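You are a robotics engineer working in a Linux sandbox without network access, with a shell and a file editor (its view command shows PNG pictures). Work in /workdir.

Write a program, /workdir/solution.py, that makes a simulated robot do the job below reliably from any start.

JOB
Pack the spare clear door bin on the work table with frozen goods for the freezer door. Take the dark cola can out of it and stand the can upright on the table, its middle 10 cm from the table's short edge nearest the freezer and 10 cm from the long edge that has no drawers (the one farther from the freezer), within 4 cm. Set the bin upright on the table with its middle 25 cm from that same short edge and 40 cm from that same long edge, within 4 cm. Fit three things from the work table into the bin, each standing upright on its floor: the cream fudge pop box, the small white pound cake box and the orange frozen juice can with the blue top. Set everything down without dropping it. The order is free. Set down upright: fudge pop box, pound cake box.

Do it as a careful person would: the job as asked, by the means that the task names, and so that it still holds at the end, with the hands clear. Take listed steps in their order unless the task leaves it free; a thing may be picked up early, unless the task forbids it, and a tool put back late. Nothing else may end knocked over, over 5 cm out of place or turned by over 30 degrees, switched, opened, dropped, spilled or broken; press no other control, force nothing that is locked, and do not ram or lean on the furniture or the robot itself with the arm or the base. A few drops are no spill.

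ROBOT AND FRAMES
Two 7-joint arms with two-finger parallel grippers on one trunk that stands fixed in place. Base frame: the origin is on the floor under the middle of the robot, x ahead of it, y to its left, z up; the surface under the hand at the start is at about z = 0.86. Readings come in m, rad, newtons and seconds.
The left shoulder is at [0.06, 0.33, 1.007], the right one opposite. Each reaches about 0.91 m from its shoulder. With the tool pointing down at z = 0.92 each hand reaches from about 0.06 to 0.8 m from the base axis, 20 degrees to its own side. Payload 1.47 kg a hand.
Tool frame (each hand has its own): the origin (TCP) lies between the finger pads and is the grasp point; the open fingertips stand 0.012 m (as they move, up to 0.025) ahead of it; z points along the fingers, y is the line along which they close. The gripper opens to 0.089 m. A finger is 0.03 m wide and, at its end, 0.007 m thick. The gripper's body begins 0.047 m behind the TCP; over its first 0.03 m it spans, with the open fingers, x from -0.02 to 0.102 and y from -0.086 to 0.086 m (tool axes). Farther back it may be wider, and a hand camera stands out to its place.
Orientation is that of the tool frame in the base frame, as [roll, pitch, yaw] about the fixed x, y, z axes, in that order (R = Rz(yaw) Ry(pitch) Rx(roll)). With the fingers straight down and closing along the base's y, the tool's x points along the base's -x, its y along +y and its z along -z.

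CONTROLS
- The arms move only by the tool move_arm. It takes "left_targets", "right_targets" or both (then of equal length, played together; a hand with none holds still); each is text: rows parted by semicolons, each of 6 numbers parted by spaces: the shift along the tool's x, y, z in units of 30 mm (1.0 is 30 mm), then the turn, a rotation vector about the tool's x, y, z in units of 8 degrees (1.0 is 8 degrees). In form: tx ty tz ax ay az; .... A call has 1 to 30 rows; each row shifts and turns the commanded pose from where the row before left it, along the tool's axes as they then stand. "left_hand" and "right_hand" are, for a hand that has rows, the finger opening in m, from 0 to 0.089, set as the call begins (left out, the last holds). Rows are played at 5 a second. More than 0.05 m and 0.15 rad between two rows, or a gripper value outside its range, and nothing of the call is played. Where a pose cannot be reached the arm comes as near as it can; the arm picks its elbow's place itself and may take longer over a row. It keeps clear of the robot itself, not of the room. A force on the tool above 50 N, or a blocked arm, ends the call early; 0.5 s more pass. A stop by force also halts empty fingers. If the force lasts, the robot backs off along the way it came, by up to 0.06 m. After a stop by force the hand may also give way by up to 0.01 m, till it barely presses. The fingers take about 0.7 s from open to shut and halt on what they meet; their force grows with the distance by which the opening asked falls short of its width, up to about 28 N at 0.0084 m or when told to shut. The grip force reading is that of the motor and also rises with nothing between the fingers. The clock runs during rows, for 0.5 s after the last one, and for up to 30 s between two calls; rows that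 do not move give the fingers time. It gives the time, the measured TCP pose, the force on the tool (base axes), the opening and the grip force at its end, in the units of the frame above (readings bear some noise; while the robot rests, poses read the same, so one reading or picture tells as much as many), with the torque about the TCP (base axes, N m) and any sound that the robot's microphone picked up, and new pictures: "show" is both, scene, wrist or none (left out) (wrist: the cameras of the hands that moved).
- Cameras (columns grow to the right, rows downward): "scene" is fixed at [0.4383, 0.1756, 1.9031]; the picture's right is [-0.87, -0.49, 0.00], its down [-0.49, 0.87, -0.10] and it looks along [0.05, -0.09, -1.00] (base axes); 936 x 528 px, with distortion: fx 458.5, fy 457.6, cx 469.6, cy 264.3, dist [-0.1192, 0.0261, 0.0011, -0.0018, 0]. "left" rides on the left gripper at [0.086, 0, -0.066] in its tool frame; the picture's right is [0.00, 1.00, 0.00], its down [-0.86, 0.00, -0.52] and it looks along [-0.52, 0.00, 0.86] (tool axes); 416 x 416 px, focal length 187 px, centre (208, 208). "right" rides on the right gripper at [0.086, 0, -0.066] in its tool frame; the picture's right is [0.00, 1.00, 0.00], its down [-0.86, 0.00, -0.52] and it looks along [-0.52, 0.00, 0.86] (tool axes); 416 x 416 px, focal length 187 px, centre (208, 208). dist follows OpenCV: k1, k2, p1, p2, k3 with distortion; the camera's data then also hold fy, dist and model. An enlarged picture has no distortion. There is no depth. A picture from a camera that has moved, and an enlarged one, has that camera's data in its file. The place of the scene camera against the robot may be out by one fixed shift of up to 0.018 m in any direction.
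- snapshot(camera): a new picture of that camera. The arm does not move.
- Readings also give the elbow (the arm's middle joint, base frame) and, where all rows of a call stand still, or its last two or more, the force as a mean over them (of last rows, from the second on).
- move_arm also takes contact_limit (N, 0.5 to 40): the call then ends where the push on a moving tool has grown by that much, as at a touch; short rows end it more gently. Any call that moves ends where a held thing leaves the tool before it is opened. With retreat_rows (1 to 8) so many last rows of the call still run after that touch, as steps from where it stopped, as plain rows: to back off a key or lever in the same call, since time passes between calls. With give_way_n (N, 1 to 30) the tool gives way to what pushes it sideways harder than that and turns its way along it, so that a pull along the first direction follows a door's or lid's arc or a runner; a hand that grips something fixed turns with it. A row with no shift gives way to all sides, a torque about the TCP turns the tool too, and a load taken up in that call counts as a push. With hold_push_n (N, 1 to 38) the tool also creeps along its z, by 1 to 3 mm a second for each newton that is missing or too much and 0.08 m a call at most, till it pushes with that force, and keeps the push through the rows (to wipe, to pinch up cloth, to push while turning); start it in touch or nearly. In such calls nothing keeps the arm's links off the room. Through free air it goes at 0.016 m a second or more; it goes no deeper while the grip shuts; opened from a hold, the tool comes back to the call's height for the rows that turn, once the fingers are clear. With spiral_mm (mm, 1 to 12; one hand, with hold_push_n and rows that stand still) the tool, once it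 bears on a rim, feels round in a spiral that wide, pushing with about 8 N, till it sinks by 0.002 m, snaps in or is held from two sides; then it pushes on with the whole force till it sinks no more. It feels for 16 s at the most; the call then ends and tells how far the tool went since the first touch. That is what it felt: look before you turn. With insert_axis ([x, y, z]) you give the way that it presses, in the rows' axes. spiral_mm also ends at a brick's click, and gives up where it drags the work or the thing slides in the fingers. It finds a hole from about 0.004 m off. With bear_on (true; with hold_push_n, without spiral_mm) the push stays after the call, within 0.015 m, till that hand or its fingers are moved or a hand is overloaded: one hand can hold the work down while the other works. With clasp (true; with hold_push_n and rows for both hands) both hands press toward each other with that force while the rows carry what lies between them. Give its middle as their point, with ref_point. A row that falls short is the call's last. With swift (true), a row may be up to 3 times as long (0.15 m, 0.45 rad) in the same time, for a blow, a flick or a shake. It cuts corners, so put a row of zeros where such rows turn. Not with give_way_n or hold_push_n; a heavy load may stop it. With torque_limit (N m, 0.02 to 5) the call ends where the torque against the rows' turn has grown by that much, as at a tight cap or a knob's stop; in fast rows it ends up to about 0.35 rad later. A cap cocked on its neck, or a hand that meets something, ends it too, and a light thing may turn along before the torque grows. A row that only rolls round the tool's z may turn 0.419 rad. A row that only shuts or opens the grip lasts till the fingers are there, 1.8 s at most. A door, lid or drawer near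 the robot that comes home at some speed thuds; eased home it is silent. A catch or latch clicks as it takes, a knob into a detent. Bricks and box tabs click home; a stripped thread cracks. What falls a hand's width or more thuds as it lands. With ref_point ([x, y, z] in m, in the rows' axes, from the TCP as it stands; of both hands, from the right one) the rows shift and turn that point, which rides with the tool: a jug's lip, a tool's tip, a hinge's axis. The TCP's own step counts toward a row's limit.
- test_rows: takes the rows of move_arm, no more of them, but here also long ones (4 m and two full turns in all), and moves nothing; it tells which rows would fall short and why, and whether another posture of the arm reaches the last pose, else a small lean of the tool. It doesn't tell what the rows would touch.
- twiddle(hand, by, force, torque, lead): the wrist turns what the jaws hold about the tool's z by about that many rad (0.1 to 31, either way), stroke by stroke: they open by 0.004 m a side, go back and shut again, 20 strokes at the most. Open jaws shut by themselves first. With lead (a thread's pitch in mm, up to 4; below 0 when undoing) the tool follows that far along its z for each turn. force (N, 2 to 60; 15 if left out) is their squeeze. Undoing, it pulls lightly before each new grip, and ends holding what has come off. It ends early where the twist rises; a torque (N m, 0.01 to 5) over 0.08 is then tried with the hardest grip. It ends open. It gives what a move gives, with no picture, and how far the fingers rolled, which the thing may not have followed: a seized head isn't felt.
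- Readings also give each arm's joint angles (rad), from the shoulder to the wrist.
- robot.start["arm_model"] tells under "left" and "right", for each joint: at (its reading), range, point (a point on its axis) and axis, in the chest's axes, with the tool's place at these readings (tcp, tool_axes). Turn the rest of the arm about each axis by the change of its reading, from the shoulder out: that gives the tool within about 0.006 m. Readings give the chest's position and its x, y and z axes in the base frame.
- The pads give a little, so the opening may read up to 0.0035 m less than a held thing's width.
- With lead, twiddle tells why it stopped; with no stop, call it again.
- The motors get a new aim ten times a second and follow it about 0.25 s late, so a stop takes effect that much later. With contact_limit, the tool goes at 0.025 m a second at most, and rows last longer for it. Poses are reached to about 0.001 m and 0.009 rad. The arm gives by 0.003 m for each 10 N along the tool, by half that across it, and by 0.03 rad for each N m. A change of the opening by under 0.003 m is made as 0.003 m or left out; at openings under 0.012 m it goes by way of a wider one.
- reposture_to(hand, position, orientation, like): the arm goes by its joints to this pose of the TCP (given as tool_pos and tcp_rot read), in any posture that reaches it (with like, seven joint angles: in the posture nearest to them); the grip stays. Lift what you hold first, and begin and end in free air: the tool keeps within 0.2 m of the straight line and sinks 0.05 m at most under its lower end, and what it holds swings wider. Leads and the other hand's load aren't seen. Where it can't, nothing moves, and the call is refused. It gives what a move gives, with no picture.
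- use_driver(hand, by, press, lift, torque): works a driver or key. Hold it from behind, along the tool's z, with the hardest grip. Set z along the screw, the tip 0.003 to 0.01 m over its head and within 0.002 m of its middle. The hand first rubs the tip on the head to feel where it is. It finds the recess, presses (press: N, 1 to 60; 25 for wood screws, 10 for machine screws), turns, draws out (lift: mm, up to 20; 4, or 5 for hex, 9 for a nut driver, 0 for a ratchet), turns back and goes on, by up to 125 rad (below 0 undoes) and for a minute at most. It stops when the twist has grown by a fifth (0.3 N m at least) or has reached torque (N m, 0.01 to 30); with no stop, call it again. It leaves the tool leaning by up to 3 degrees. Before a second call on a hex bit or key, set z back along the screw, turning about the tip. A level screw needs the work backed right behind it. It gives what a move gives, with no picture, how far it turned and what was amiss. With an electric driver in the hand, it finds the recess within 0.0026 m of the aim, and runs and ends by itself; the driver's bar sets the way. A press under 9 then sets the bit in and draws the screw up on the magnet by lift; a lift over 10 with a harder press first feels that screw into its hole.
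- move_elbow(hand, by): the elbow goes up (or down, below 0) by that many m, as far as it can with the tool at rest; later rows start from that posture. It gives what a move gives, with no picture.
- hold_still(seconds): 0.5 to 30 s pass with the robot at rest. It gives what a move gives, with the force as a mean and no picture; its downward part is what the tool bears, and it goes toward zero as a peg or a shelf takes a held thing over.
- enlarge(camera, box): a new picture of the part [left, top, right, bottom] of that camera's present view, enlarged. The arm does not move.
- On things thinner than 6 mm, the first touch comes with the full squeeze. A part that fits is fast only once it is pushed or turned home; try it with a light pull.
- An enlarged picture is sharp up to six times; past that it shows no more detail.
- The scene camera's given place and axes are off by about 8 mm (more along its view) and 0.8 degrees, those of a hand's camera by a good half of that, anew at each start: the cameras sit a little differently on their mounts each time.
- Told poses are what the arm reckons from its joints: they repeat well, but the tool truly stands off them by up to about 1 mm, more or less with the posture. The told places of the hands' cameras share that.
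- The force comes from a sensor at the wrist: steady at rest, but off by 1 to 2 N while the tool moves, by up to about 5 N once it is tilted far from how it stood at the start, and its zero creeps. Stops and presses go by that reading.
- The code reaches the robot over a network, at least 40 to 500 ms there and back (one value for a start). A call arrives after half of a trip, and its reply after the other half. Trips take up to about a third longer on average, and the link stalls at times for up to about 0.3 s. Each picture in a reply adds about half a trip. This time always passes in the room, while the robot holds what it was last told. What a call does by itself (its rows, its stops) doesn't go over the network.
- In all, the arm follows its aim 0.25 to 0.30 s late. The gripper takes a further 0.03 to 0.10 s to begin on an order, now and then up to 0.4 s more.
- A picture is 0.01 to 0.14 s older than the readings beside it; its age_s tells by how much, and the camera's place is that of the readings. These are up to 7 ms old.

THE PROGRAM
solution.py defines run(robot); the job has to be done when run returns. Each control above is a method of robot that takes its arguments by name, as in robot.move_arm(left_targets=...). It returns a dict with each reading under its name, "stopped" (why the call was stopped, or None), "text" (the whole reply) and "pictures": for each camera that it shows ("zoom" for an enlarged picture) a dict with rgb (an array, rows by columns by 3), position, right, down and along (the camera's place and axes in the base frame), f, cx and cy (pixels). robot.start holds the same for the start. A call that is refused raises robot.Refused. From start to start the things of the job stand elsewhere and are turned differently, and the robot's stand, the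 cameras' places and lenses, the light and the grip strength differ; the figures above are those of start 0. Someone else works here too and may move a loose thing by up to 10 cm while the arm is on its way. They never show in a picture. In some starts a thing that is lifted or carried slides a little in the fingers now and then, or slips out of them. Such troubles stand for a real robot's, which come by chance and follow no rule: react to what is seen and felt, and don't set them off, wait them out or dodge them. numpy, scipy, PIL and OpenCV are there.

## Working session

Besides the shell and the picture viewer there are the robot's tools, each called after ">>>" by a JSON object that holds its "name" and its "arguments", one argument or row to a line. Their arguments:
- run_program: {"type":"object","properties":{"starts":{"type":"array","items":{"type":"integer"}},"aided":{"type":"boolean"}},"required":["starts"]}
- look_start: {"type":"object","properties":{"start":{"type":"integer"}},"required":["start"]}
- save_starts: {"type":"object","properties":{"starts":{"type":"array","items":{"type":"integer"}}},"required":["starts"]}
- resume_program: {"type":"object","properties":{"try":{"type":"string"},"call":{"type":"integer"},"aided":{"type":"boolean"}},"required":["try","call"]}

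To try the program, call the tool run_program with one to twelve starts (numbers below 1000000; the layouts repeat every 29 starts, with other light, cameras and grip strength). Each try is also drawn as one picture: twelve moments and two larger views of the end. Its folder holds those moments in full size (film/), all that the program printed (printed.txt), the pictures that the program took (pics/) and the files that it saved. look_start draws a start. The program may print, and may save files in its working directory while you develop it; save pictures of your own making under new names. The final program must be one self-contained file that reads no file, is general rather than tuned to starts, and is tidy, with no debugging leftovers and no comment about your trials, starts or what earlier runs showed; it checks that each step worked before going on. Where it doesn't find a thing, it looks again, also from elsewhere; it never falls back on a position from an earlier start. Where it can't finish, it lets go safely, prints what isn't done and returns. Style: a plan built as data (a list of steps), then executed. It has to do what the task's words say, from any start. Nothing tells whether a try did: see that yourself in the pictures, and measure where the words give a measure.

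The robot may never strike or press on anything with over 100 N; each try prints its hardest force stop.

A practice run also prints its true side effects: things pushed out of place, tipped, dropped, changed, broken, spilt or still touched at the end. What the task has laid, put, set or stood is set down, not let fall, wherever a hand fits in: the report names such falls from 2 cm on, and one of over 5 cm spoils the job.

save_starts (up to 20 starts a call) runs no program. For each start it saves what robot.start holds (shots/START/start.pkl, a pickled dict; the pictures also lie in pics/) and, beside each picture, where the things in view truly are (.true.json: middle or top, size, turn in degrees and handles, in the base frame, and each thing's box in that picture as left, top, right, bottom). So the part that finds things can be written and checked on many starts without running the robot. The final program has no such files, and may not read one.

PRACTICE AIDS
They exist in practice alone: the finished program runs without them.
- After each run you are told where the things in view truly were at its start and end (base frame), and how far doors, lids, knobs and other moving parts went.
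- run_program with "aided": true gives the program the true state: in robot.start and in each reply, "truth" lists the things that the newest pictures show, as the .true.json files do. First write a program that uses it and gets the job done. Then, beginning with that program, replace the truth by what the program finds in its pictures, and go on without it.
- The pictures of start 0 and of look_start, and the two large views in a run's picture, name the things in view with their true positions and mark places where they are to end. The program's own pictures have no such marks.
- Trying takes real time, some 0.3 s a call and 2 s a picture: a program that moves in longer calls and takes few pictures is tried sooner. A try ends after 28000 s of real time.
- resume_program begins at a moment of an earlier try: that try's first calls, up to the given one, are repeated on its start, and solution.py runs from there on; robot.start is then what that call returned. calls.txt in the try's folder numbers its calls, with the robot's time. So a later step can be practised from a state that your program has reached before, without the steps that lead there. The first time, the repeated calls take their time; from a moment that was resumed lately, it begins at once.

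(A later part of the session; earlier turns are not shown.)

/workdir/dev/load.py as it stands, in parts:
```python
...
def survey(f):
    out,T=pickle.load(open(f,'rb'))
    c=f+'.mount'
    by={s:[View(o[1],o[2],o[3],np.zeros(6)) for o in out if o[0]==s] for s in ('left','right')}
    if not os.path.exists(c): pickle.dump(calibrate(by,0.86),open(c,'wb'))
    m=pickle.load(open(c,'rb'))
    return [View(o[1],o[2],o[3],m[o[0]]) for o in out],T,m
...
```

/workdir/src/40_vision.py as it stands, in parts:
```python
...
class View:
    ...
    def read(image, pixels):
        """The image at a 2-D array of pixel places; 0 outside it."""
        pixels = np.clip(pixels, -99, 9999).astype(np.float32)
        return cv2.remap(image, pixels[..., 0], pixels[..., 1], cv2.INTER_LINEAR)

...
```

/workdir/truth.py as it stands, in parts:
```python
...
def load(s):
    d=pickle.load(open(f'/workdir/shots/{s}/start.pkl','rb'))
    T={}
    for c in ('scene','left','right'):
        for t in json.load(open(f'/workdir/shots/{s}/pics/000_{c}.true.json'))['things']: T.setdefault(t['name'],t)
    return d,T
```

```bash
cd /workdir && ls && ls src dev runs && cat src/10_head.py src/20_arm.py
```

```text
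dev
pics
runs
shots
solution.py
src
start0
truth.py
dev:
base.py
e1.py
e2.py
e3.py
e4.py
geo.py
kin.py
load.py
util.py
view.py

runs:
003_start6
004_start0
005_start0
006_start7
007_start16
007_start20
007_start4
007_start6
009_start0
010_start1
010_start10
010_start16
010_start2
010_start26
010_start4
010_start5
010_start6
010_start7

src:
10_head.py
20_arm.py
30_shapes.py
40_vision.py
"""Pack the freezer's spare door bin.

The hand cameras are calibrated on the grain of the table top, the things are
found by fitting their shapes to the pictures, and the steps of PLAN are
carried out one by one, each checked by sight and touch before the next.

A thing's place is a 4 x 4 frame.  A hand's pose is (x, y, z, yaw, tilt): the
fingers close along a level line, turned by yaw, and lean about it by tilt.
"""
from dataclasses import dataclass, field
from itertools import combinations, product

import cv2
import numpy as np
from scipy import ndimage
from scipy.optimize import least_squares
from scipy.spatial.transform import Rotation

PI = np.pi
UP = np.array([0.0, 0.0, 1.0])


class Setback(Exception):
    """A step went wrong in a way that a fresh attempt may mend."""


# ------------------------------------------------------------------ geometry

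def turn(vector):
    """The rotation matrix of a rotation vector."""
    return cv2.Rodrigues(np.array(vector, float))[0]


def frame(position=(0, 0, 0), axes=np.eye(3)):
    result = np.eye(4)
    result[:3, :3], result[:3, 3] = axes, position
    return result


def outward(place, points):
    """Points given in a frame, seen from outside it."""
    return points @ place[:3, :3].T + place[:3, 3]


def inward(place, points):
    """Points seen from within a frame."""
    return (points - place[:3, 3]) @ place[:3, :3]


def wrap(angle, period=2 * PI):
    return (angle + period / 2) % period - period / 2


def heading(vector):
    return np.arctan2(vector[..., 1], vector[..., 0])


def unit(vectors):
    return vectors / np.maximum(np.linalg.norm(vectors, axis=-1, keepdims=True), 1e-9)


def lattice(*ranges):
    """All combinations of the values given for each coordinate."""
    return np.stack(np.meshgrid(*ranges, indexing='ij'), -1)


def tool_axes(poses):
    """The tool's axes, as columns, for one hand pose or many."""
    yaw, tilt = poses[..., 3], poses[..., 4]
    cy, sy, ct, st = np.cos(yaw), np.sin(yaw), np.cos(tilt), np.sin(tilt)
    return np.stack([np.stack([-cy * ct, -sy * ct, -st], -1),
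                     np.stack([-sy, cy, 0 * yaw], -1),
                     np.stack([cy * st, sy * st, -ct], -1)], -1)


def tool_frame(pose):
    return frame(pose[:3], tool_axes(pose))


def hand_pose(tool):
    """The hand pose nearest to a tool frame."""
    return np.r_[tool[:3, 3], heading(tool[:3, 1]) - PI / 2,
                 np.arctan2(-tool[2, 0], -tool[2, 2])]


def raised(pose, by):
    return pose + np.array([0, 0, by, 0, 0])


def backed(pose, by):
    """A pose drawn back along the fingers."""
    return pose - np.r_[by * tool_axes(pose)[:, 2], 0, 0]


def trace(waypoints, step=0.02, swing=0.12):
    """Poses at short intervals along straight legs."""
    poses = [waypoints[0]]
    for a, b in zip(waypoints, waypoints[1:]):
        count = max(np.linalg.norm((b - a)[:3]) / step, np.linalg.norm((b - a)[3:]) / swing)
        poses.extend(np.linspace(a, b, int(count) + 2)[1:])
    return np.array(poses)


# ---------------------------------------------------------------------- arms

OPEN = 0.089


class Arm:
    """One arm: its readings, its reach and its moves."""

    def __init__(self, robot, side):
        self.robot, self.side, self.reply = robot, side, robot.start
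        model = robot.start['arm_model'][side]
        chest = np.array(robot.start['chest position'])
        self.rest_angles, self.limits = np.array(model['at']), np.array(model['range'])
        self.points, self.axes = np.array(model['point']) + chest, unit(np.array(model['axis']))
        self.rest_tool = frame(np.array(model['tcp']) + chest, np.array(model['tool_axes']).T)
        self.shoulder = self.points[0]
        self.sense = np.sign(self.axes[0, 2])
        self.outside = np.sign(self.shoulder[1])
        self.aim = self.tool

    def reading(self, name):
        return np.array(self.reply[f'{self.side}_{name}'], float)

    @property
    def tool(self):
        axes = Rotation.from_euler('xyz', self.reading('tcp_rot')).as_matrix()
        return frame(self.reading('tool_pos'), axes)

    @property
    def pose(self):
        return self.unwound(hand_pose(self.aim))

    @property
    def opening(self):
        return float(self.reading('gripper_width'))

    def unwound(self, pose):
        """The same pose, with its yaw counted as the last joint can reach it."""
        middle = heading(pose[:3] - self.shoulder) + PI
        return np.r_[pose[:3], middle + wrap(pose[3] - middle), pose[4]]

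    def chain(self, angles):
        """Tool places and axes, joint points and joint axes for rows of joint angles."""
        axes, shift = np.tile(np.eye(3), (len(angles), 1, 1)), np.zeros((len(angles), 3))
        points, lines = [], []
        for point, line, by in zip(self.points, self.axes, (angles - self.rest_angles).T):
            points.append(axes @ point + shift)
            lines.append(axes @ line)
            axes = axes @ Rotation.from_rotvec(by[:, None] * line).as_matrix()
            shift = points[-1] - axes @ point
        return (axes @ self.rest_tool[:3, 3] + shift, axes @ self.rest_tool[:3, :3],
                np.stack(points, 1), np.stack(lines, 1))

    def postures(self, poses):
        """Elbow-up joint angles for hand poses, and the room (rad) they leave to any limit."""
        bearing = heading(poses[:, :3] - self.shoulder)
        angles = np.tile([0, 0, 0, 1.5, 0, 1.4, 0], (len(poses), 1))
        angles[:, 0] = self.sense * bearing
        angles[:, 6] = -self.sense * (poses[:, 3] - bearing - PI)
        wanted = tool_axes(poses)
        for _ in range(25):
            place, axes, points, lines = self.chain(angles)
            twist = Rotation.from_matrix(wanted @ axes.transpose(0, 2, 1)).as_rotvec()
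            error = np.concatenate([poses[:, :3] - place, 0.3 * twist], 1)
            if np.abs(error).max() < 2e-4:
                break
            rates = np.concatenate([np.cross(lines, place[:, None] - points), 0.3 * lines], 2)
            rates[:, 2] = 0
            damped = rates.transpose(0, 2, 1) @ rates + 2e-4 * np.eye(6)
            change = (rates @ np.linalg.solve(damped, error[..., None]))[..., 0]
            angles += change / np.maximum(1, np.abs(change).max(1, keepdims=True) / 0.4)
        room = np.minimum(angles - self.limits[:, 0], self.limits[:, 1] - angles).min(1) - 0.15
        straight_elbow, straight_wrist = angles[:, 3] - 0.7, np.hypot(angles[:, 5], 0) - 0.15
        room = np.minimum(room, np.minimum(straight_elbow, straight_wrist))
        return angles, np.where(np.abs(error).max(1) < 1e-3, room, -1)

    def reaches(self, waypoints):
        return self.postures(trace(waypoints, 0.06, 0.4))[1].min() > 0

    def call(self, control, **arguments):
        self.reply = getattr(self.robot, control)(**arguments)
        return self.reply['stopped']

    def play(self, frames, opening=None, **options):
        """Lead the tool through frames; tell why it was stopped, if it was."""
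        if opening is not None:
            options[f'{self.side}_hand'] = float(np.clip(opening, 0, OPEN))
        for first in range(0, len(frames), 30):
            rows = []
            for goal in frames[first:first + 30]:
                move = np.linalg.inv(self.aim) @ goal
                spin = Rotation.from_matrix(move[:3, :3]).as_rotvec(degrees=True)
                rows.append(' '.join(f'{v:.5f}' for v in np.r_[move[:3, 3] / 0.03, spin / 8]))
                self.aim = goal
            stopped = self.call('move_arm', **{f'{self.side}_targets': '; '.join(rows)}, **options)
            if stopped or np.linalg.norm(self.tool[:3, 3] - self.aim[:3, 3]) > 0.008:
                self.aim = self.tool
                return stopped or 'the arm fell short'
        return None

    def glide(self, waypoints, step=0.04, **options):
        """Follow straight legs, easing into and out of each."""
        frames, a = [], self.pose
        for b in waypoints:
            rows = max(np.linalg.norm((b - a)[:3]) / step, np.linalg.norm((b - a)[3:]) / 0.13)
            speed = np.r_[0.4, np.ones(max(0, int(np.ceil(rows - 0.8)))), 0.4]
            frames += [tool_frame(a + (b - a) * s) for s in np.cumsum(speed) / speed.sum()]
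            a = b
        return self.play(frames, **options)

    def go(self, *waypoints, **options):
        stopped = self.glide(waypoints, **options)
        if stopped:
            raise Setback(f'{self.side} arm: {stopped}')

    def feel_to(self, pose, force, step=0.004):
        """Creep toward a pose; tell whether something stopped the tool."""
        frames = [tool_frame(p) for p in trace([self.pose, pose], step, 0.03)[1:]]
        return self.play(frames, contact_limit=force) is not None

    def set_fingers(self, opening):
        self.play([self.aim], opening)

    def raise_elbow(self):
        self.call('move_elbow', hand=self.side, by=0.2)

    def swing_to(self, pose):
        """Go by the joints into the elbow-up posture of a pose."""
        angles = self.postures(pose[None])[0][0]
        turned = Rotation.from_matrix(tool_axes(pose)).as_euler('xyz')
        stopped = self.call('reposture_to', hand=self.side, position=pose[:3].tolist(),
                            orientation=turned.tolist(), like=angles.tolist())
        self.aim = self.tool if stopped else tool_frame(pose)
        if stopped:
            raise Setback(f'{self.side} arm: {stopped}')
```

```bash
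cd /workdir && cat src/30_shapes.py src/40_vision.py
```

```text
# -------------------------------------------------------------------- shapes

def block(low, high):
    """The corners of an axis-aligned block."""
    return np.array(list(product(*zip(low, high))), float)


def ring(radius, z, count=24):
    angles = np.arange(count) * 2 * PI / count
    return np.c_[radius * np.cos(angles), radius * np.sin(angles), np.full(count, z)]


def box_distance(points, half):
    beyond = np.abs(points) - half
    return np.linalg.norm(np.maximum(beyond, 0), axis=-1) + np.minimum(beyond.max(-1), 0)


def cut_up(segments, length=0.02):
    """Long segments as several short ones."""
    pieces = []
    for a, b in segments:
        ends = np.linspace(a, b, int(np.linalg.norm(b - a) / length) + 2)
        pieces += zip(ends, ends[1:])
    return np.array(pieces).reshape(-1, 2, 3)


def finger_reach(opening):
    """How far the fingertips stand ahead of the grasp point."""
    return 0.025 - 0.013 * (opening / OPEN) ** 3


def gripper_blocks(opening):
    """The gripper as (low, high) blocks in its tool frame: fingers and links, then the body."""
    pad, tip, knee = opening / 2, finger_reach(opening), 0.058 + 0.32 * opening
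    finger = [((-0.015, pad, tip - 0.012), (0.015, pad + 0.007, tip)),
              ((-0.015, pad, tip - 0.045), (0.015, pad + 0.013, tip - 0.012)),
              ((-0.012, pad, tip - 0.066), (0.012, pad + 0.032, tip - 0.045)),
              ((-0.010, pad + 0.015, tip - 0.095), (0.010, knee, tip - 0.066))]
    mirrored = [((a[0], -b[1], a[2]), (b[0], -a[1], b[2])) for a, b in finger]
    return finger + mirrored + [((-0.025, -0.052, -0.09), (0.025, 0.052, -0.046))]


def gripper_points(opening):
    """Points that outline the gripper, its camera and the wrist, in the tool frame."""
    blocks = gripper_blocks(opening) + [((0.078, -0.014, -0.1), (0.112, 0.014, -0.063)),
                                        ((-0.06, -0.018, -0.125), (0.07, 0.018, -0.088)),
                                        ((-0.04, -0.05, -0.17), (0.04, 0.05, -0.125)),
                                        ((-0.05, -0.05, -0.27), (0.05, 0.05, -0.2))]
    middles = [(0, y, -0.046) for y in (-0.025, 0, 0.025)]
    middles += [(x, y, -0.046) for x in (-0.025, 0.025) for y in (-0.025, 0, 0.025)]
    return np.vstack([block(*b) for b in blocks] + [middles])


STANDING = np.eye(3)
ON_SIDE = turn([0, PI / 2, 0])
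ON_FACE = turn([0, 0, PI / 2]) @ turn([PI / 2, 0, 0])


@dataclass
class Patch:
    """How a level part of a thing looks from above: a cue, weighted over the part's area."""
    cue: str
    height: float
    region: callable
    weight: float


def oblong(half_x, half_y, middle_x=0.0):
    return lambda x, y: (abs(x - middle_x) < half_x) & (abs(y) < half_y)


def border(half_x, half_y, width=0.012):
    inner, outer = oblong(half_x, half_y), oblong(half_x + width, half_y + width)
    return lambda x, y: outer(x, y) & ~inner(x, y)


def annulus(inner, outer):
    return lambda x, y: (np.hypot(x, y) >= inner) & (np.hypot(x, y) < outer)


@dataclass(eq=False)
class Thing:
    """A solid with its frame at its middle and z toward its top."""
    name: str
    size: tuple
    place: np.ndarray = field(default=None, init=False)
    least_support = 0.45

    @property
    def half(self):
        return np.array(self.size) / 2

    @property
    def upright(self):
        return self.place[2, 2] > 0.97

    def rest_height(self, axes):
        """How high the frame lies over what the thing rests on."""
        return -(self.corners @ axes[2]).min()

    def distance(self, points):
        """Signed distance to the surface, for points in the thing's frame."""
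        return box_distance(points, self.half)

    def edges(self, view, place):
        """The outline and the borders of the faces in sight, as short segments."""
        eye = inward(place, view.position)
        pixels = view.project(outward(place, self.corners)).astype(np.float32)
        loops = [cv2.convexHull(pixels, returnPoints=False)[:, 0]]
        loops += [face for face, normal in self.faces
                  if unit(eye - self.corners[face].mean(0)) @ normal > 0.15]
        pairs = {tuple(sorted(pair)) for loop in loops for pair in zip(loop, np.roll(loop, 1))}
        return cut_up(self.corners[np.array(sorted(pairs))]), None


class Carton(Thing):
    def __init__(self, name, size):
        super().__init__(name, size)
        self.corners = block(-self.half, self.half)
        loops = ([0, 1, 3, 2], [4, 5, 7, 6], [0, 1, 5, 4], [2, 3, 7, 6], [0, 2, 6, 4], [1, 3, 7, 5])
        self.faces = [(loop, unit(self.corners[loop].mean(0))) for loop in loops]
        self.skin = cut_up([self.corners[[a, b]] for loop in loops
                            for a, b in zip(loop, np.roll(loop, 1))], 0.04)[:, 0]

    def looks(self):
        """For each way of resting: the axes, the span of yaws that differ, and the patches."""
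        for axes in (STANDING, ON_SIDE, ON_FACE):
            x, y, z = np.abs(axes) @ self.half
            yield axes, PI, [Patch('pale', 2 * z, oblong(x, y), 0.5),
                             Patch('pale', 2 * z, border(x, y), -0.5)]


class Can(Thing):
    def __init__(self, name, profile, standing, lying):
        """profile: (radius, height) from the foot up; standing and lying: its patches."""
        radii, heights = np.array(profile).T
        super().__init__(name, (2 * radii.max(), 2 * radii.max(), heights[-1]))
        self.standing, self.lying = standing, lying
        self.corners = np.vstack([ring(r, z - self.half[2]) for r, z in profile])
        index = np.arange(len(self.corners)).reshape(len(profile), -1)
        self.faces = [(index[0], -UP), (index[-1], UP)]
        self.skin = np.vstack([ring(self.half[0], z * self.half[2], 12) for z in (-1, -0.3, 0.3, 1)])

    def looks(self):
        yield STANDING, 0, self.standing
        yield ON_SIDE, 2 * PI, self.lying

    def distance(self, points):
        flat = np.stack([np.linalg.norm(points[..., :2], axis=-1), points[..., 2]], -1)
        return box_distance(flat, self.half[1:])


class Bin(Thing):
    """The door bin.  Its frame lies under the middle of its floor, x toward the lipped front."""
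    FLOOR, BACK_HEIGHT, FRONT_HEIGHT, WALL = 0.003, 0.096, 0.072, 0.0025
    BACK_X = -0.0655
    least_support = 0.35
    # Half of the wall, from the back round to the front: foot (x, y), rim (x, y, z), lip width.
    HALF_WALL = np.array([(-60.5, 0, -64.3, 0, 96, 0), (-60.5, 102, -64.3, 102, 96, 0),
                          (-57.8, 108, -60.8, 111, 96, 0), (-51, 110.5, -52, 114.5, 96, 0),
                          (-38, 110.5, -38, 114.5, 96, 0), (-10, 110.5, -10, 114, 73, 0),
                          (11, 125.5, 10, 129, 72, 0), (12, 125.5, 11, 129, 72, 16),
                          (40, 125.5, 40, 129, 72, 16), (52, 120.5, 54, 123, 72, 13),
                          (56.5, 109, 59, 109, 72, 9.5), (56.5, 0, 59, 0, 72, 9.5)]) / 1000

    def __init__(self, name):
        super().__init__(name, (0.138, 0.296, 0.096))
        wall = np.vstack([self.HALF_WALL, self.HALF_WALL[-2::-1] * [1, -1, 1, -1, 1, 1]])
        self.foot = np.c_[wall[:, :2], np.full(len(wall), self.FLOOR)]
        steps = unit(np.diff(self.foot, axis=0))
        along = unit(np.vstack([steps[-1:] + steps[:1], steps[:-1] + steps[1:], steps[-1:] + steps[:1]]))
        out, rim = np.cross(UP, along), wall[:, 2:5]
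        self.lines = np.stack([self.foot, self.foot + self.WALL * out - self.FLOOR * UP,
                               rim, rim + (self.WALL + wall[:, 5:]) * out], 1)
        self.pieces = np.stack([cut for a, b in zip(self.lines, self.lines[1:])
                                for ends in [np.linspace(a, b, int(np.linalg.norm(b[0] - a[0]) / 0.02) + 2)]
                                for cut in zip(ends, ends[1:])])
        self.pieces = self.pieces[np.linalg.norm(self.pieces[:, 0, 0] - self.pieces[:, 1, 0], axis=1) > 0.005]
        self.corners = self.lines.reshape(-1, 3)
        self.skin = self.pieces[::2, 0, 1::2].reshape(-1, 3)

    def rest_height(self, axes):
        return 0.0

    def offset(self, x, y):
        """How far places lie outside the floor's outline."""
        half = self.HALF_WALL[:, :2]
        point = np.stack([x, abs(y)], -1)[..., None, :] - half[:-1]
        leg = np.diff(half, axis=0)
        share = np.clip((point * leg).sum(-1) / (leg * leg).sum(-1), 0, 1)
        gap = np.linalg.norm(point - share[..., None] * leg, axis=-1).min(-1)
        within = (x > half[0, 0]) & (x < half[-1, 0]) & (abs(y) < np.interp(x, *half[1:-1].T))
        return np.where(within, -gap, gap)

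    def looks(self):
        def band(low, high):
            return lambda x, y: (self.offset(x, y) > low) & (self.offset(x, y) < high)

        def lip(x, y):
            return band(0.003, 0.015)(x, y) & (x > 0.012)

        def back(x, y):
            return band(0.001, 0.007)(x, y) & (x < -0.035)
        yield STANDING, 2 * PI, [
            Patch('ridge', 0.012, band(-0.002, 0.004), 0.3), Patch('ridge', 0.04, band(-0.001, 0.005), 0.3),
            Patch('ridge', 0.07, lip, 0.25), Patch('ridge', 0.09, back, 0.15),
            Patch('ridge', 0.04, band(0.025, 0.04), -0.15)]

    def distance(self, points):
        x, y, z = np.moveaxis(points, -1, 0)
        rim = np.interp(x, (-0.038, -0.01), (self.BACK_HEIGHT, self.FRONT_HEIGHT))
        lip = np.where(x > 0.01, 0.016, 0.004)
        offset = self.offset(x, y) - 0.04 * z
        across = np.maximum(-offset, offset - lip)
        return np.hypot(np.maximum(across, 0), np.maximum(z - rim, 0)) + np.minimum(np.maximum(across, z - rim), 0)

    def edges(self, view, place):
        """Both borders of each piece of wall as it is seen, and the side on which the wall lies."""
        pixels = view.project(outward(place, self.pieces))
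        along = unit(pixels[:, 1, 0] - pixels[:, 0, 0])
        across = (pixels.mean(1) * np.c_[-along[:, 1], along[:, 0]][:, None]).sum(-1)
        index = np.arange(len(across))
        segments = [self.pieces[index, :, pick] for pick in (across.argmin(1), across.argmax(1))]
        return np.concatenate(segments), np.repeat([1, -1], len(index))


def make_things():
    return {
        'juice': Can('frozen juice can', [(0.031, 0), (0.032, 0.095), (0.032, 0.111)],
                     [Patch('blue', 0.111, annulus(0, 0.032), 0.6),
                      Patch('blue', 0.111, annulus(0.034, 0.046), -0.4)],
                     [Patch('blue', 0.055, oblong(0.007, 0.024, 0.048), 0.5),
                      Patch('blue', 0.055, oblong(0.012, 0.024, 0.026), -0.15),
                      Patch('pale', 0.058, oblong(0.028, 0.02, -0.027), 0.3),
                      Patch('bare', 0.031, border(0.058, 0.035), 0.1)]),
        'cola': Can('cola can', [(0.026, 0), (0.033, 0.008), (0.033, 0.1), (0.0275, 0.115)],
                    [Patch('metal', 0.113, annulus(0, 0.025), 0.45),
                     Patch('brown', 0.104, annulus(0.028, 0.034), 0.55),
                     Patch('metal', 0.113, annulus(0.03, 0.04), -0.15)],
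                    [Patch('brown', 0.058, oblong(0.008, 0.022, 0.044), 0.3),
                     Patch('brown', 0.06, oblong(0.055, 0.024), 0.4),
                     Patch('bare', 0.033, border(0.06, 0.037), 0.3)]),
        'fudge': Carton('fudge pop box', (0.19, 0.05, 0.125)),
        'cake': Carton('pound cake box', (0.075, 0.05, 0.125)),
        'bin': Bin('door bin'),
    }


# -------------------------------------------------------------------- vision

SEARCH_AREA = ((0.14, 1.06), (-0.42, 0.7))
# Mixes of the three colours, each relative to the wood's: brightness, haze and redness.
# Haze is blind to the wood's grain and shows clear plastic.
COLOUR_MIX = np.array([[0.3, 0.35, 0.35], [0, -2.5, 2.05], [1.2, -1.2, 0]], np.float32)


def ramp(values, low, high):
    return np.clip((values - low) / (high - low), 0, 1)


class View:
    """A picture of a hand camera, with its geometry and its colour cues."""

    def __init__(self, picture, tool, opening, mount, wood=None):
        self.focal = picture['f']
        self.centre = np.array([picture['cx'], picture['cy']]) - 0.5
        axes = np.array([picture['right'], picture['down'], picture['along']]).T
        self.told = frame(picture['position'], Rotation.from_matrix(axes).as_matrix())
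        self.tool, self.opening = tool, opening
        self.set_mount(mount)
        self.rgb = picture['rgb'].astype(np.float32) + 10
        self.open_view = self.blank(1)
        for part in gripper_blocks(opening):
            self.paint(self.open_view, outward(tool, block(*part)), 0, margin=0.035 * self.focal)
        smooth = cv2.GaussianBlur(self.rgb, (0, 0), 0.7)
        self.wood = self.wood_colour(smooth) if wood is None else wood
        self.colour = smooth / self.wood
        self.cues = self.colour_cues()

    def set_mount(self, mount):
        """mount: how far the camera is shifted and turned from where it is said to be."""
        self.place = self.told @ frame(mount[:3], turn(mount[3:]))
        self.position = self.place[:3, 3]

    def blank(self, value):
        return np.full(self.rgb.shape[:2], value, np.float32)

    def wood_colour(self, smooth):
        red, green, blue = smooth[self.open_view > 0].T
        woody = (red > 1.15 * blue) & (red < 2.1 * blue) & (green > 0.75 * red) & (red > green) & (green > 80)
        if woody.sum() < 200:
            return np.array([215, 190, 140], np.float32)
        return np.median([red[woody], green[woody], blue[woody]], axis=1)

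    def colour_cues(self):
        """Maps from 0 to 1 that tell how much each pixel looks like each kind of surface."""
        red, green, blue = np.moveaxis(np.log(self.colour), -1, 0)
        haze, cool = 0.82 * blue - green, blue - (red + green) / 2
        capped = np.clip(haze, -0.05, 0.2)
        width = int(self.focal / 14) * 2 + 1
        ridge = capped - cv2.blur(cv2.erode(capped, np.ones((5, 5))), (width, width))
        is_blue = ramp(blue - red, 0.62, 0.82) * ramp(blue, -0.2, 0.05)
        bare = ramp(-cool, -0.17, -0.1) * ramp(cool, -0.3, -0.2) * ramp(green, -0.9, -0.6)
        return {'pale': ramp(cool, 0.04, 0.14) * ramp(green, -0.45, -0.2) * ramp(red - blue, -0.7, -0.55),
                'blue': is_blue,
                'brown': ramp(-green, 0.45, 0.8) * ramp(red - green, 0.0, 0.12),
                'metal': ramp(haze, 0.08, 0.18) * ramp(green, -1.5, -1.1) * ramp(red - green, 0.12, 0.02) * (1 - is_blue),
                'bare': bare * ramp(-abs(red - green), -0.2, -0.12),
                'ridge': ramp(ridge, 0.0, 0.06) * ramp(-haze, -0.4, -0.3),
                'floor': ramp(cool, 0.25, 0.35) * ramp(-green, 0.1, 0.3)}

    def project(self, points):
        local = inward(self.place, points)
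        return local[..., :2] / np.maximum(local[..., 2:], 1e-3) * self.focal + self.centre

    def on_level(self, pixels, z):
        """Where the rays through pixels meet a level plane."""
        rays = (pixels - self.centre) / self.focal @ self.place[:3, :2].T + self.place[:3, 2]
        return self.position + rays * (z - self.position[2]) / np.minimum(rays[..., 2:], -1e-3)

    def paint(self, image, points, value, margin=0):
        """Fill the outline of a convex solid."""
        hull = cv2.convexHull(np.clip(self.project(points), -5000, 5000).round().astype(np.int32))
        cv2.fillConvexPoly(image, hull, value)
        cv2.polylines(image, [hull], True, value, int(2 * margin) + 1)

    @staticmethod
    def read(image, pixels):
        """The image at a 2-D array of pixel places; 0 outside it."""
        pixels = np.clip(pixels, -99, 9999).astype(np.float32)
        return cv2.remap(image, pixels[..., 0], pixels[..., 1], cv2.INTER_LINEAR)

    def sees(self, points, blockers=()):
        """Which points lie in the picture, hidden neither by the gripper nor by one of the blockers."""
        seen = self.read(self.open_view, self.project(points)[None])[0] > 0.99
        for thing in blockers:
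            eye = inward(thing.place, self.position)
            rays = inward(thing.place, points) - eye + 1e-9
            a, b = (-thing.half - 0.002 - eye) / rays, (thing.half + 0.002 - eye) / rays
            enter, leave = np.minimum(a, b).max(1), np.maximum(a, b).min(1)
            seen &= (enter > leave) | (enter > 1) | (leave < 0)
        return seen


def level_grid(area, z, pitch):
    return lattice(np.arange(*area[0], pitch), np.arange(*area[1], pitch), [z])[:, :, 0]


def level_map(views, cue, grid):
    """What the views say of a cue on a level grid: from -1 (all deny it) to 1 (all show it)."""
    votes, voters = 0, 0.05
    for view in views:
        pixels, rays = view.project(grid), unit(view.position - grid)
        weight = view.read(view.open_view, pixels) * ramp(rays[..., 2], 0.3, 0.8)
        votes = votes + weight * (2 * view.read(view.cues[cue], pixels) - 1)
        voters = voters + weight
    return (votes / voters).astype(np.float32)


def match_grain(first, second, grid, pitch, reach, half=18):
    """Patches of grain common to two level maps: their places in each, and how sharply they match."""
    (grain_a, whole_a), (grain_b, whole_b) = first, second
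    edge, found = half + reach, []
    for i, j in product(*(range(edge, n - edge, 24) for n in grain_a.shape)):
        if not (whole_a[i, j] and whole_b[i, j]):
            continue
        score = cv2.matchTemplate(grain_b[i - edge:i + edge + 1, j - edge:j + edge + 1],
                                  grain_a[i - half:i + half + 1, j - half:j + half + 1],
                                  cv2.TM_CCOEFF_NORMED)
        k, m = np.unravel_index(score[1:-1, 1:-1].argmax(), (2 * reach - 1,) * 2)
        n = score[k:k + 3, m:m + 3].astype(float)
        skew = (n[2, 2] + n[0, 0] - n[0, 2] - n[2, 0]) / 4
        bend = -np.array([[n[2, 1] + n[0, 1] - 2 * n[1, 1], skew], [skew, n[1, 2] + n[1, 0] - 2 * n[1, 1]]])
        sharpness, directions = np.linalg.eigh(bend)
        if n[1, 1] < 0.6 or n[1, 1] < n.max() or sharpness[0] <= 0:
            continue
        rest = np.linalg.solve(bend, [(n[2, 1] - n[0, 1]) / 2, (n[1, 2] - n[1, 0]) / 2])
        shift = (np.array([k, m]) + 1 - reach + np.clip(rest, -1, 1)) * pitch
        found.append((grid[i, j], grid[i, j] + [*shift, 0],
                      (directions * np.sqrt(sharpness / (1.02 - n[1, 1]))).T * 4 / pitch))
    return [np.array(column) for column in zip(*found)]


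def calibrate(views_by_side, table_z):
    """The camera mounts under which all views agree on the grain of the table."""
    pitch, spread = 0.0015, np.tile([0.004] * 3 + [0.007] * 3, len(views_by_side))
    views = [view for group in views_by_side.values() for view in group]
    grid = level_grid(SEARCH_AREA, table_z, pitch)

    def apply(scaled):
        mounts = dict(zip(views_by_side, (scaled * spread).reshape(-1, 6)))
        for side, group in views_by_side.items():
            for view in group:
                view.set_mount(mounts[side])
        return mounts

    def grain(view):
        pixels = view.project(grid)
        shade = view.read(np.log(view.rgb.sum(2)), pixels)
        shade = cv2.GaussianBlur(shade, (0, 0), 0.8) - cv2.GaussianBlur(shade, (0, 0), 4)
        bare = view.read(cv2.blur(view.cues['bare'], (3, 3)) * view.open_view, pixels) > 0.5
        bare &= unit(view.position - grid)[..., 2] > 0.62
        return np.clip(shade, -0.05, 0.05) * bare, cv2.blur(bare.astype(np.float32), (37, 37)) > 0.96

    def misfit(scaled):
        apply(scaled)
        gaps = [np.einsum('nij,nj->ni', weight, (a.on_level(in_a, table_z) - b.on_level(in_b, table_z))[:, :2])
                for a, b, in_a, in_b, weight in matches]
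        return np.concatenate([gap.ravel() for gap in gaps] + [scaled / 2])

    scaled = np.zeros(len(spread))
    for reach, tolerances in ((14, (8, 3, 1)), (5, (1,)), (3, (1,))):
        apply(scaled)
        maps, matches = [grain(view) for view in views], []
        for (a, map_a), (b, map_b) in combinations(zip(views, maps), 2):
            found = match_grain(map_a, map_b, grid, pitch, reach)
            if found:
                matches.append((a, b, a.project(found[0]), b.project(found[1]), found[2]))
        for tolerance in tolerances:
            scaled = least_squares(misfit, scaled, loss='cauchy', f_scale=tolerance).x
    return apply(scaled)


def find_edges(view, segments, sides, reach):
    """For segments in space: the picture's normals, and offset (px) and strength of the edges near them."""
    ends = view.project(segments)
    along = unit(ends[:, 1] - ends[:, 0])
    normals = np.c_[-along[:, 1], along[:, 0]]
    reach = np.clip(reach * view.focal / inward(view.place, segments.mean(1))[:, 2], 1.5, 30)
    offsets = np.arange(-2 * int(reach.max()) - 6, 2 * int(reach.max()) + 7) / 2
    profile = np.mean([view.read(view.colour, (ends[:, 0] * (1 - s) + ends[:, 1] * s)[:, None]
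                                 + offsets[:, None] * normals[:, None])
                       for s in np.linspace(0.08, 0.92, 7)], axis=0)
    light = ndimage.uniform_filter1d(profile.mean(2), 17, axis=1)[:, 2:-2, None] + 0.1
    slope = (profile[:, 4:] - profile[:, :-4]) / light @ COLOUR_MIX.T
    if sides is None:
        strength = np.linalg.norm(slope, axis=2)
    else:
        strength = 2 * np.maximum(slope[..., 1] * sides[:, None], 0)
    before, here, after, offsets = strength[:, :-2], strength[:, 1:-1], strength[:, 2:], offsets[3:-3]
    merit = (here >= before) * (here > after) * np.sqrt(np.minimum(here, 0.4))
    merit *= np.exp(-(offsets / reach[:, None]) ** 2) * (abs(offsets) <= reach[:, None] + 1)
    best = np.arange(len(merit)), merit.argmax(1)
    rest = (after - before)[best] / np.maximum(4 * here - 2 * before - 2 * after, 1e-6)[best]
    return normals, offsets[best[1]] + np.clip(rest, -0.5, 0.5) / 2, here[best] * (merit[best] > 0)


ON_TABLE = np.array([0.01, 0.01, 0, 0, 0, 0.2])


def fit(thing, views, place, freedom=ON_TABLE, axes=np.eye(3), blockers=(), reaches=(0.008, 0.005, 0.003)):
    """Move a thing's model until its edges lie on those in the views.

    freedom tells how far it may be expected to shift along and turn about the
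    axes.  Returns the place, the share of its edges found, and their number.
    """
    moved = np.zeros(6)
    for reach in (*reaches, 0.002, 0.0015):
        rates, gaps, scales, weights = [], [], [], []
        for view in views:
            segments, sides = thing.edges(view, place)
            segments = outward(place, segments)
            keep = view.sees(segments[:, 0], blockers) & view.sees(segments[:, 1], blockers)
            keep &= np.linalg.norm(np.diff(view.project(segments), axis=1)[:, 0], axis=1) > 1.5
            if not keep.any():
                continue
            segments, sides = segments[keep], None if sides is None else sides[keep]
            normals, offsets, strength = find_edges(view, segments, sides, reach)
            middles = segments.mean(1)
            local = inward(view.place, middles)
            pull = np.c_[normals, -(normals * local[:, :2]).sum(1) / local[:, 2]] @ view.place[:3, :3].T
            pixel = local[:, 2] / view.focal
            rates.append(np.c_[pull @ axes, np.cross(middles - place[:3, 3], pull) @ axes] * freedom)
            gaps.append(offsets * pixel)
            scales.append(np.hypot(0.5 * pixel, 0.0004))
            weights.append(ramp(strength, 0.04, 0.2))
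        if not rates:
            return place, 0.0, 0
        rates, gaps, scales, weights = map(np.concatenate, (rates, gaps, scales, weights))
        step = np.zeros(6)
        for share in (1, 0.5, 0.3):
            slack = np.maximum(share * reach, scales)
            trust = weights / (1 + ((gaps - rates @ step) / slack) ** 2) ** 2 / (2 * scales) ** 2
            step = np.linalg.solve(rates.T * trust @ rates + np.eye(6), rates.T @ (trust * gaps) - moved)
        moved += step
        place = frame(place[:3, 3] + axes @ (step * freedom)[:3],
                      turn(axes @ (step * freedom)[3:]) @ place[:3, :3])
    found = ramp(weights, 0.1, 0.4) * (abs(gaps - rates @ step) < 1.6 * scales)
    return place, found.mean(), len(found)


def guesses(thing, views, level, area, count=3, pitch=0.004):
    """The likeliest resting places of a thing, from its colours as seen from above: (score, place)."""
    reach = np.hypot(*np.sort(thing.half)[1:]) + 0.03
    span = np.arange(-int(reach / pitch), int(reach / pitch) + 1) * pitch
    x, y = np.meshgrid(span, span, indexing='ij')
    area = np.add(area, [-span[-1], span[-1]])
    found = []
    for axes, yaws, patches in thing.looks():
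        grids = [level_grid(area, level + patch.height, pitch) for patch in patches]
        maps = [level_map(views, patch.cue, grid) for patch, grid in zip(patches, grids)]
        masks = [patch.region(x, y).astype(np.float32) for patch in patches]
        yaws, scores = np.arange(0, yaws + 1e-6, PI / 36), []
        for yaw in yaws:
            spin = cv2.getRotationMatrix2D((len(span) // 2,) * 2, np.degrees(yaw), 1)
            kernels = [cv2.warpAffine(mask, spin, mask.shape) for mask in masks]
            scores.append(sum(cv2.filter2D(cue_map, -1, kernel * (patch.weight / kernel.sum()))
                              for patch, cue_map, kernel in zip(patches, maps, kernels)))
        inner = (slice(None),) + (slice(len(span) // 2, -(len(span) // 2)),) * 2
        scores, grid = np.array(scores)[inner], grids[0][inner[1:]]
        for _ in range(count):
            k, i, j = np.unravel_index(scores.argmax(), scores.shape)
            position = [*grid[i, j, :2], level + thing.rest_height(axes)]
            found.append((scores[k, i, j], frame(position, turn(yaws[k] * UP) @ axes)))
            alike = abs(wrap(yaws - yaws[k])) < 2
            scores[alike, max(i - 6, 0):i + 7, max(j - 6, 0):j + 7] = -1
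    return sorted(found, key=lambda guess: -guess[0])
```

```bash
cd /workdir && cat dev/load.py dev/e4.py truth.py; cat /tmp/t.py
```

```text
import pickle,glob,os,sys,time
exec(''.join(open(f).read() for f in sorted(glob.glob('/workdir/src/*.py'))))
np.set_printoptions(suppress=True,linewidth=170,precision=1)
NAMES={'juice':'frozen juice can','cola':'drink can','fudge':'fudge pop box','cake':'pound cake box','bin':'door bin'}
def survey(f):
    out,T=pickle.load(open(f,'rb'))
    c=f+'.mount'
    by={s:[View(o[1],o[2],o[3],np.zeros(6)) for o in out if o[0]==s] for s in ('left','right')}
    if not os.path.exists(c): pickle.dump(calibrate(by,0.86),open(c,'wb'))
    m=pickle.load(open(c,'rb'))
    return [View(o[1],o[2],o[3],m[o[0]]) for o in out],T,m
def err(key,place,t):
    c=np.array(t['centre']); p=place[:3,3].copy()
    if key=='bin': p=outward(place,np.array([0.002,0,0.048]))
    if key=='bin': dy=wrap(heading(place[:3,0])+PI/2-np.radians(t['yaw']))
    elif key in('fudge','cake') and not t['tilt']: dy=wrap(heading(place[:3,0])-np.radians(t['yaw']),PI)
    else: dy=0
    return np.r_[(p-c)*1000,np.degrees(dy)]
def draw(view,things,scale=1):
    im=np.clip(view.rgb-10,0,255).astype(np.uint8)[...,::-1].copy(); im=cv2.resize(im,None,fx=scale,fy=scale,interpolation=cv2.INTER_CUBIC)
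    for th,pl in things:
        seg,_=th.edges(view,pl)
        for a,b in ((view.project(outward(pl,seg))+.5)*scale-.5).clip(-3000,3000):
            b=a+(b-a)*.6; cv2.line(im,tuple((a*16).astype(int)),tuple((b*16).astype(int)),(0,200,0),1,cv2.LINE_AA,4)
    return im
import pickle
SURVEY={'left':[[.48,.22,1.22,1.5*PI,-.25],[.58,.30,1.22,PI,-.55],[.36,.33,1.22,PI,-.45],[.46,.42,1.22,.5*PI,-.25]],
 'right':[[.42,-.06,1.20,.5*PI,-.2],[.55,-.10,1.24,PI,-.55],[.36,-.12,1.22,PI,-.45],[.44,-.22,1.22,1.5*PI,-.25]]}
def run(robot):
    arms={s:Arm(robot,s) for s in SURVEY}
    out=[];T={t['name']:t for t in robot.start['truth']}
    for s,a in arms.items():
        a.raise_elbow()
        p=a.aim.copy(); p[0,3]=max(p[0,3],0.38); p[2,3]=1.2
        a.play([a.aim+(p-a.aim)*k/5 for k in range(1,6)])
        a.swing_to(np.array([.40,a.outside*.33,1.22,PI,0]))
    for s,a in arms.items():
        for p in SURVEY[s]:
            a.go(np.array(p),show='wrist')
            out.append((s,a.reply['pictures'][s],a.tool,a.opening))
            for t in a.reply['truth']: T[t['name']]=t
    pickle.dump((out,T),open('survey.pkl','wb'))
import json,pickle
def load(s):
    d=pickle.load(open(f'/workdir/shots/{s}/start.pkl','rb'))
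    T={}
    for c in ('scene','left','right'):
        for t in json.load(open(f'/workdir/shots/{s}/pics/000_{c}.true.json'))['things']: T.setdefault(t['name'],t)
    return d,T
exec(open('/workdir/dev/load.py').read())
for f in sorted(glob.glob('runs/*/survey.pkl')):
    V,T,m=survey(f); print(f[5:16])
    for k,th in make_things().items():
        t=time.time(); G=guesses(th,V,0.863 if k=='cola' else 0.86,SEARCH_AREA); t1=time.time()-t
        s=''
        for g in G[:3]:
            pl,sup,n=fit(th,V,g[1]); e=err(k,pl,T[NAMES[k]])
            s+=' | %.2f %.2f %d %s'%(g[0],sup,n,e if abs(e).max()<10 else 'x')
        print('  ',k,s,'%.1f %.1f'%(t1,time.time()-t-t1) if 'start0' in f else '')
```

```bash
cd /workdir && cat > /tmp/v.py <<'E'
exec(open('/workdir/dev/load.py').read())
V,T,m=survey(sys.argv[1])
ims=[np.clip(v.rgb-10,0,255).astype(np.uint8)[...,::-1] for v in V]
cv2.imwrite('/tmp/a.png',np.vstack([np.hstack(ims[:4]),np.hstack(ims[4:])]))
for k,t in T.items(): print(k,np.round(t['centre'],3),t.get('size'),t.get('yaw'),t.get('tilt'))
E
python /tmp/v.py runs/009_start0/survey.pkl
```

```text
drink can [0.6 0.  0.9] [0.066, 0.066, 0.115] 90.0 0Traceback (most recent call last):
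  File "/tmp/v.py", line 5, in <module>
    for k,t in T.items(): print(k,np.round(t['centre'],3),t.get('size'),t.get('yaw'),t.get('tilt'))
                                           ~^^^^^^^^^^
KeyError: 'centre'
```

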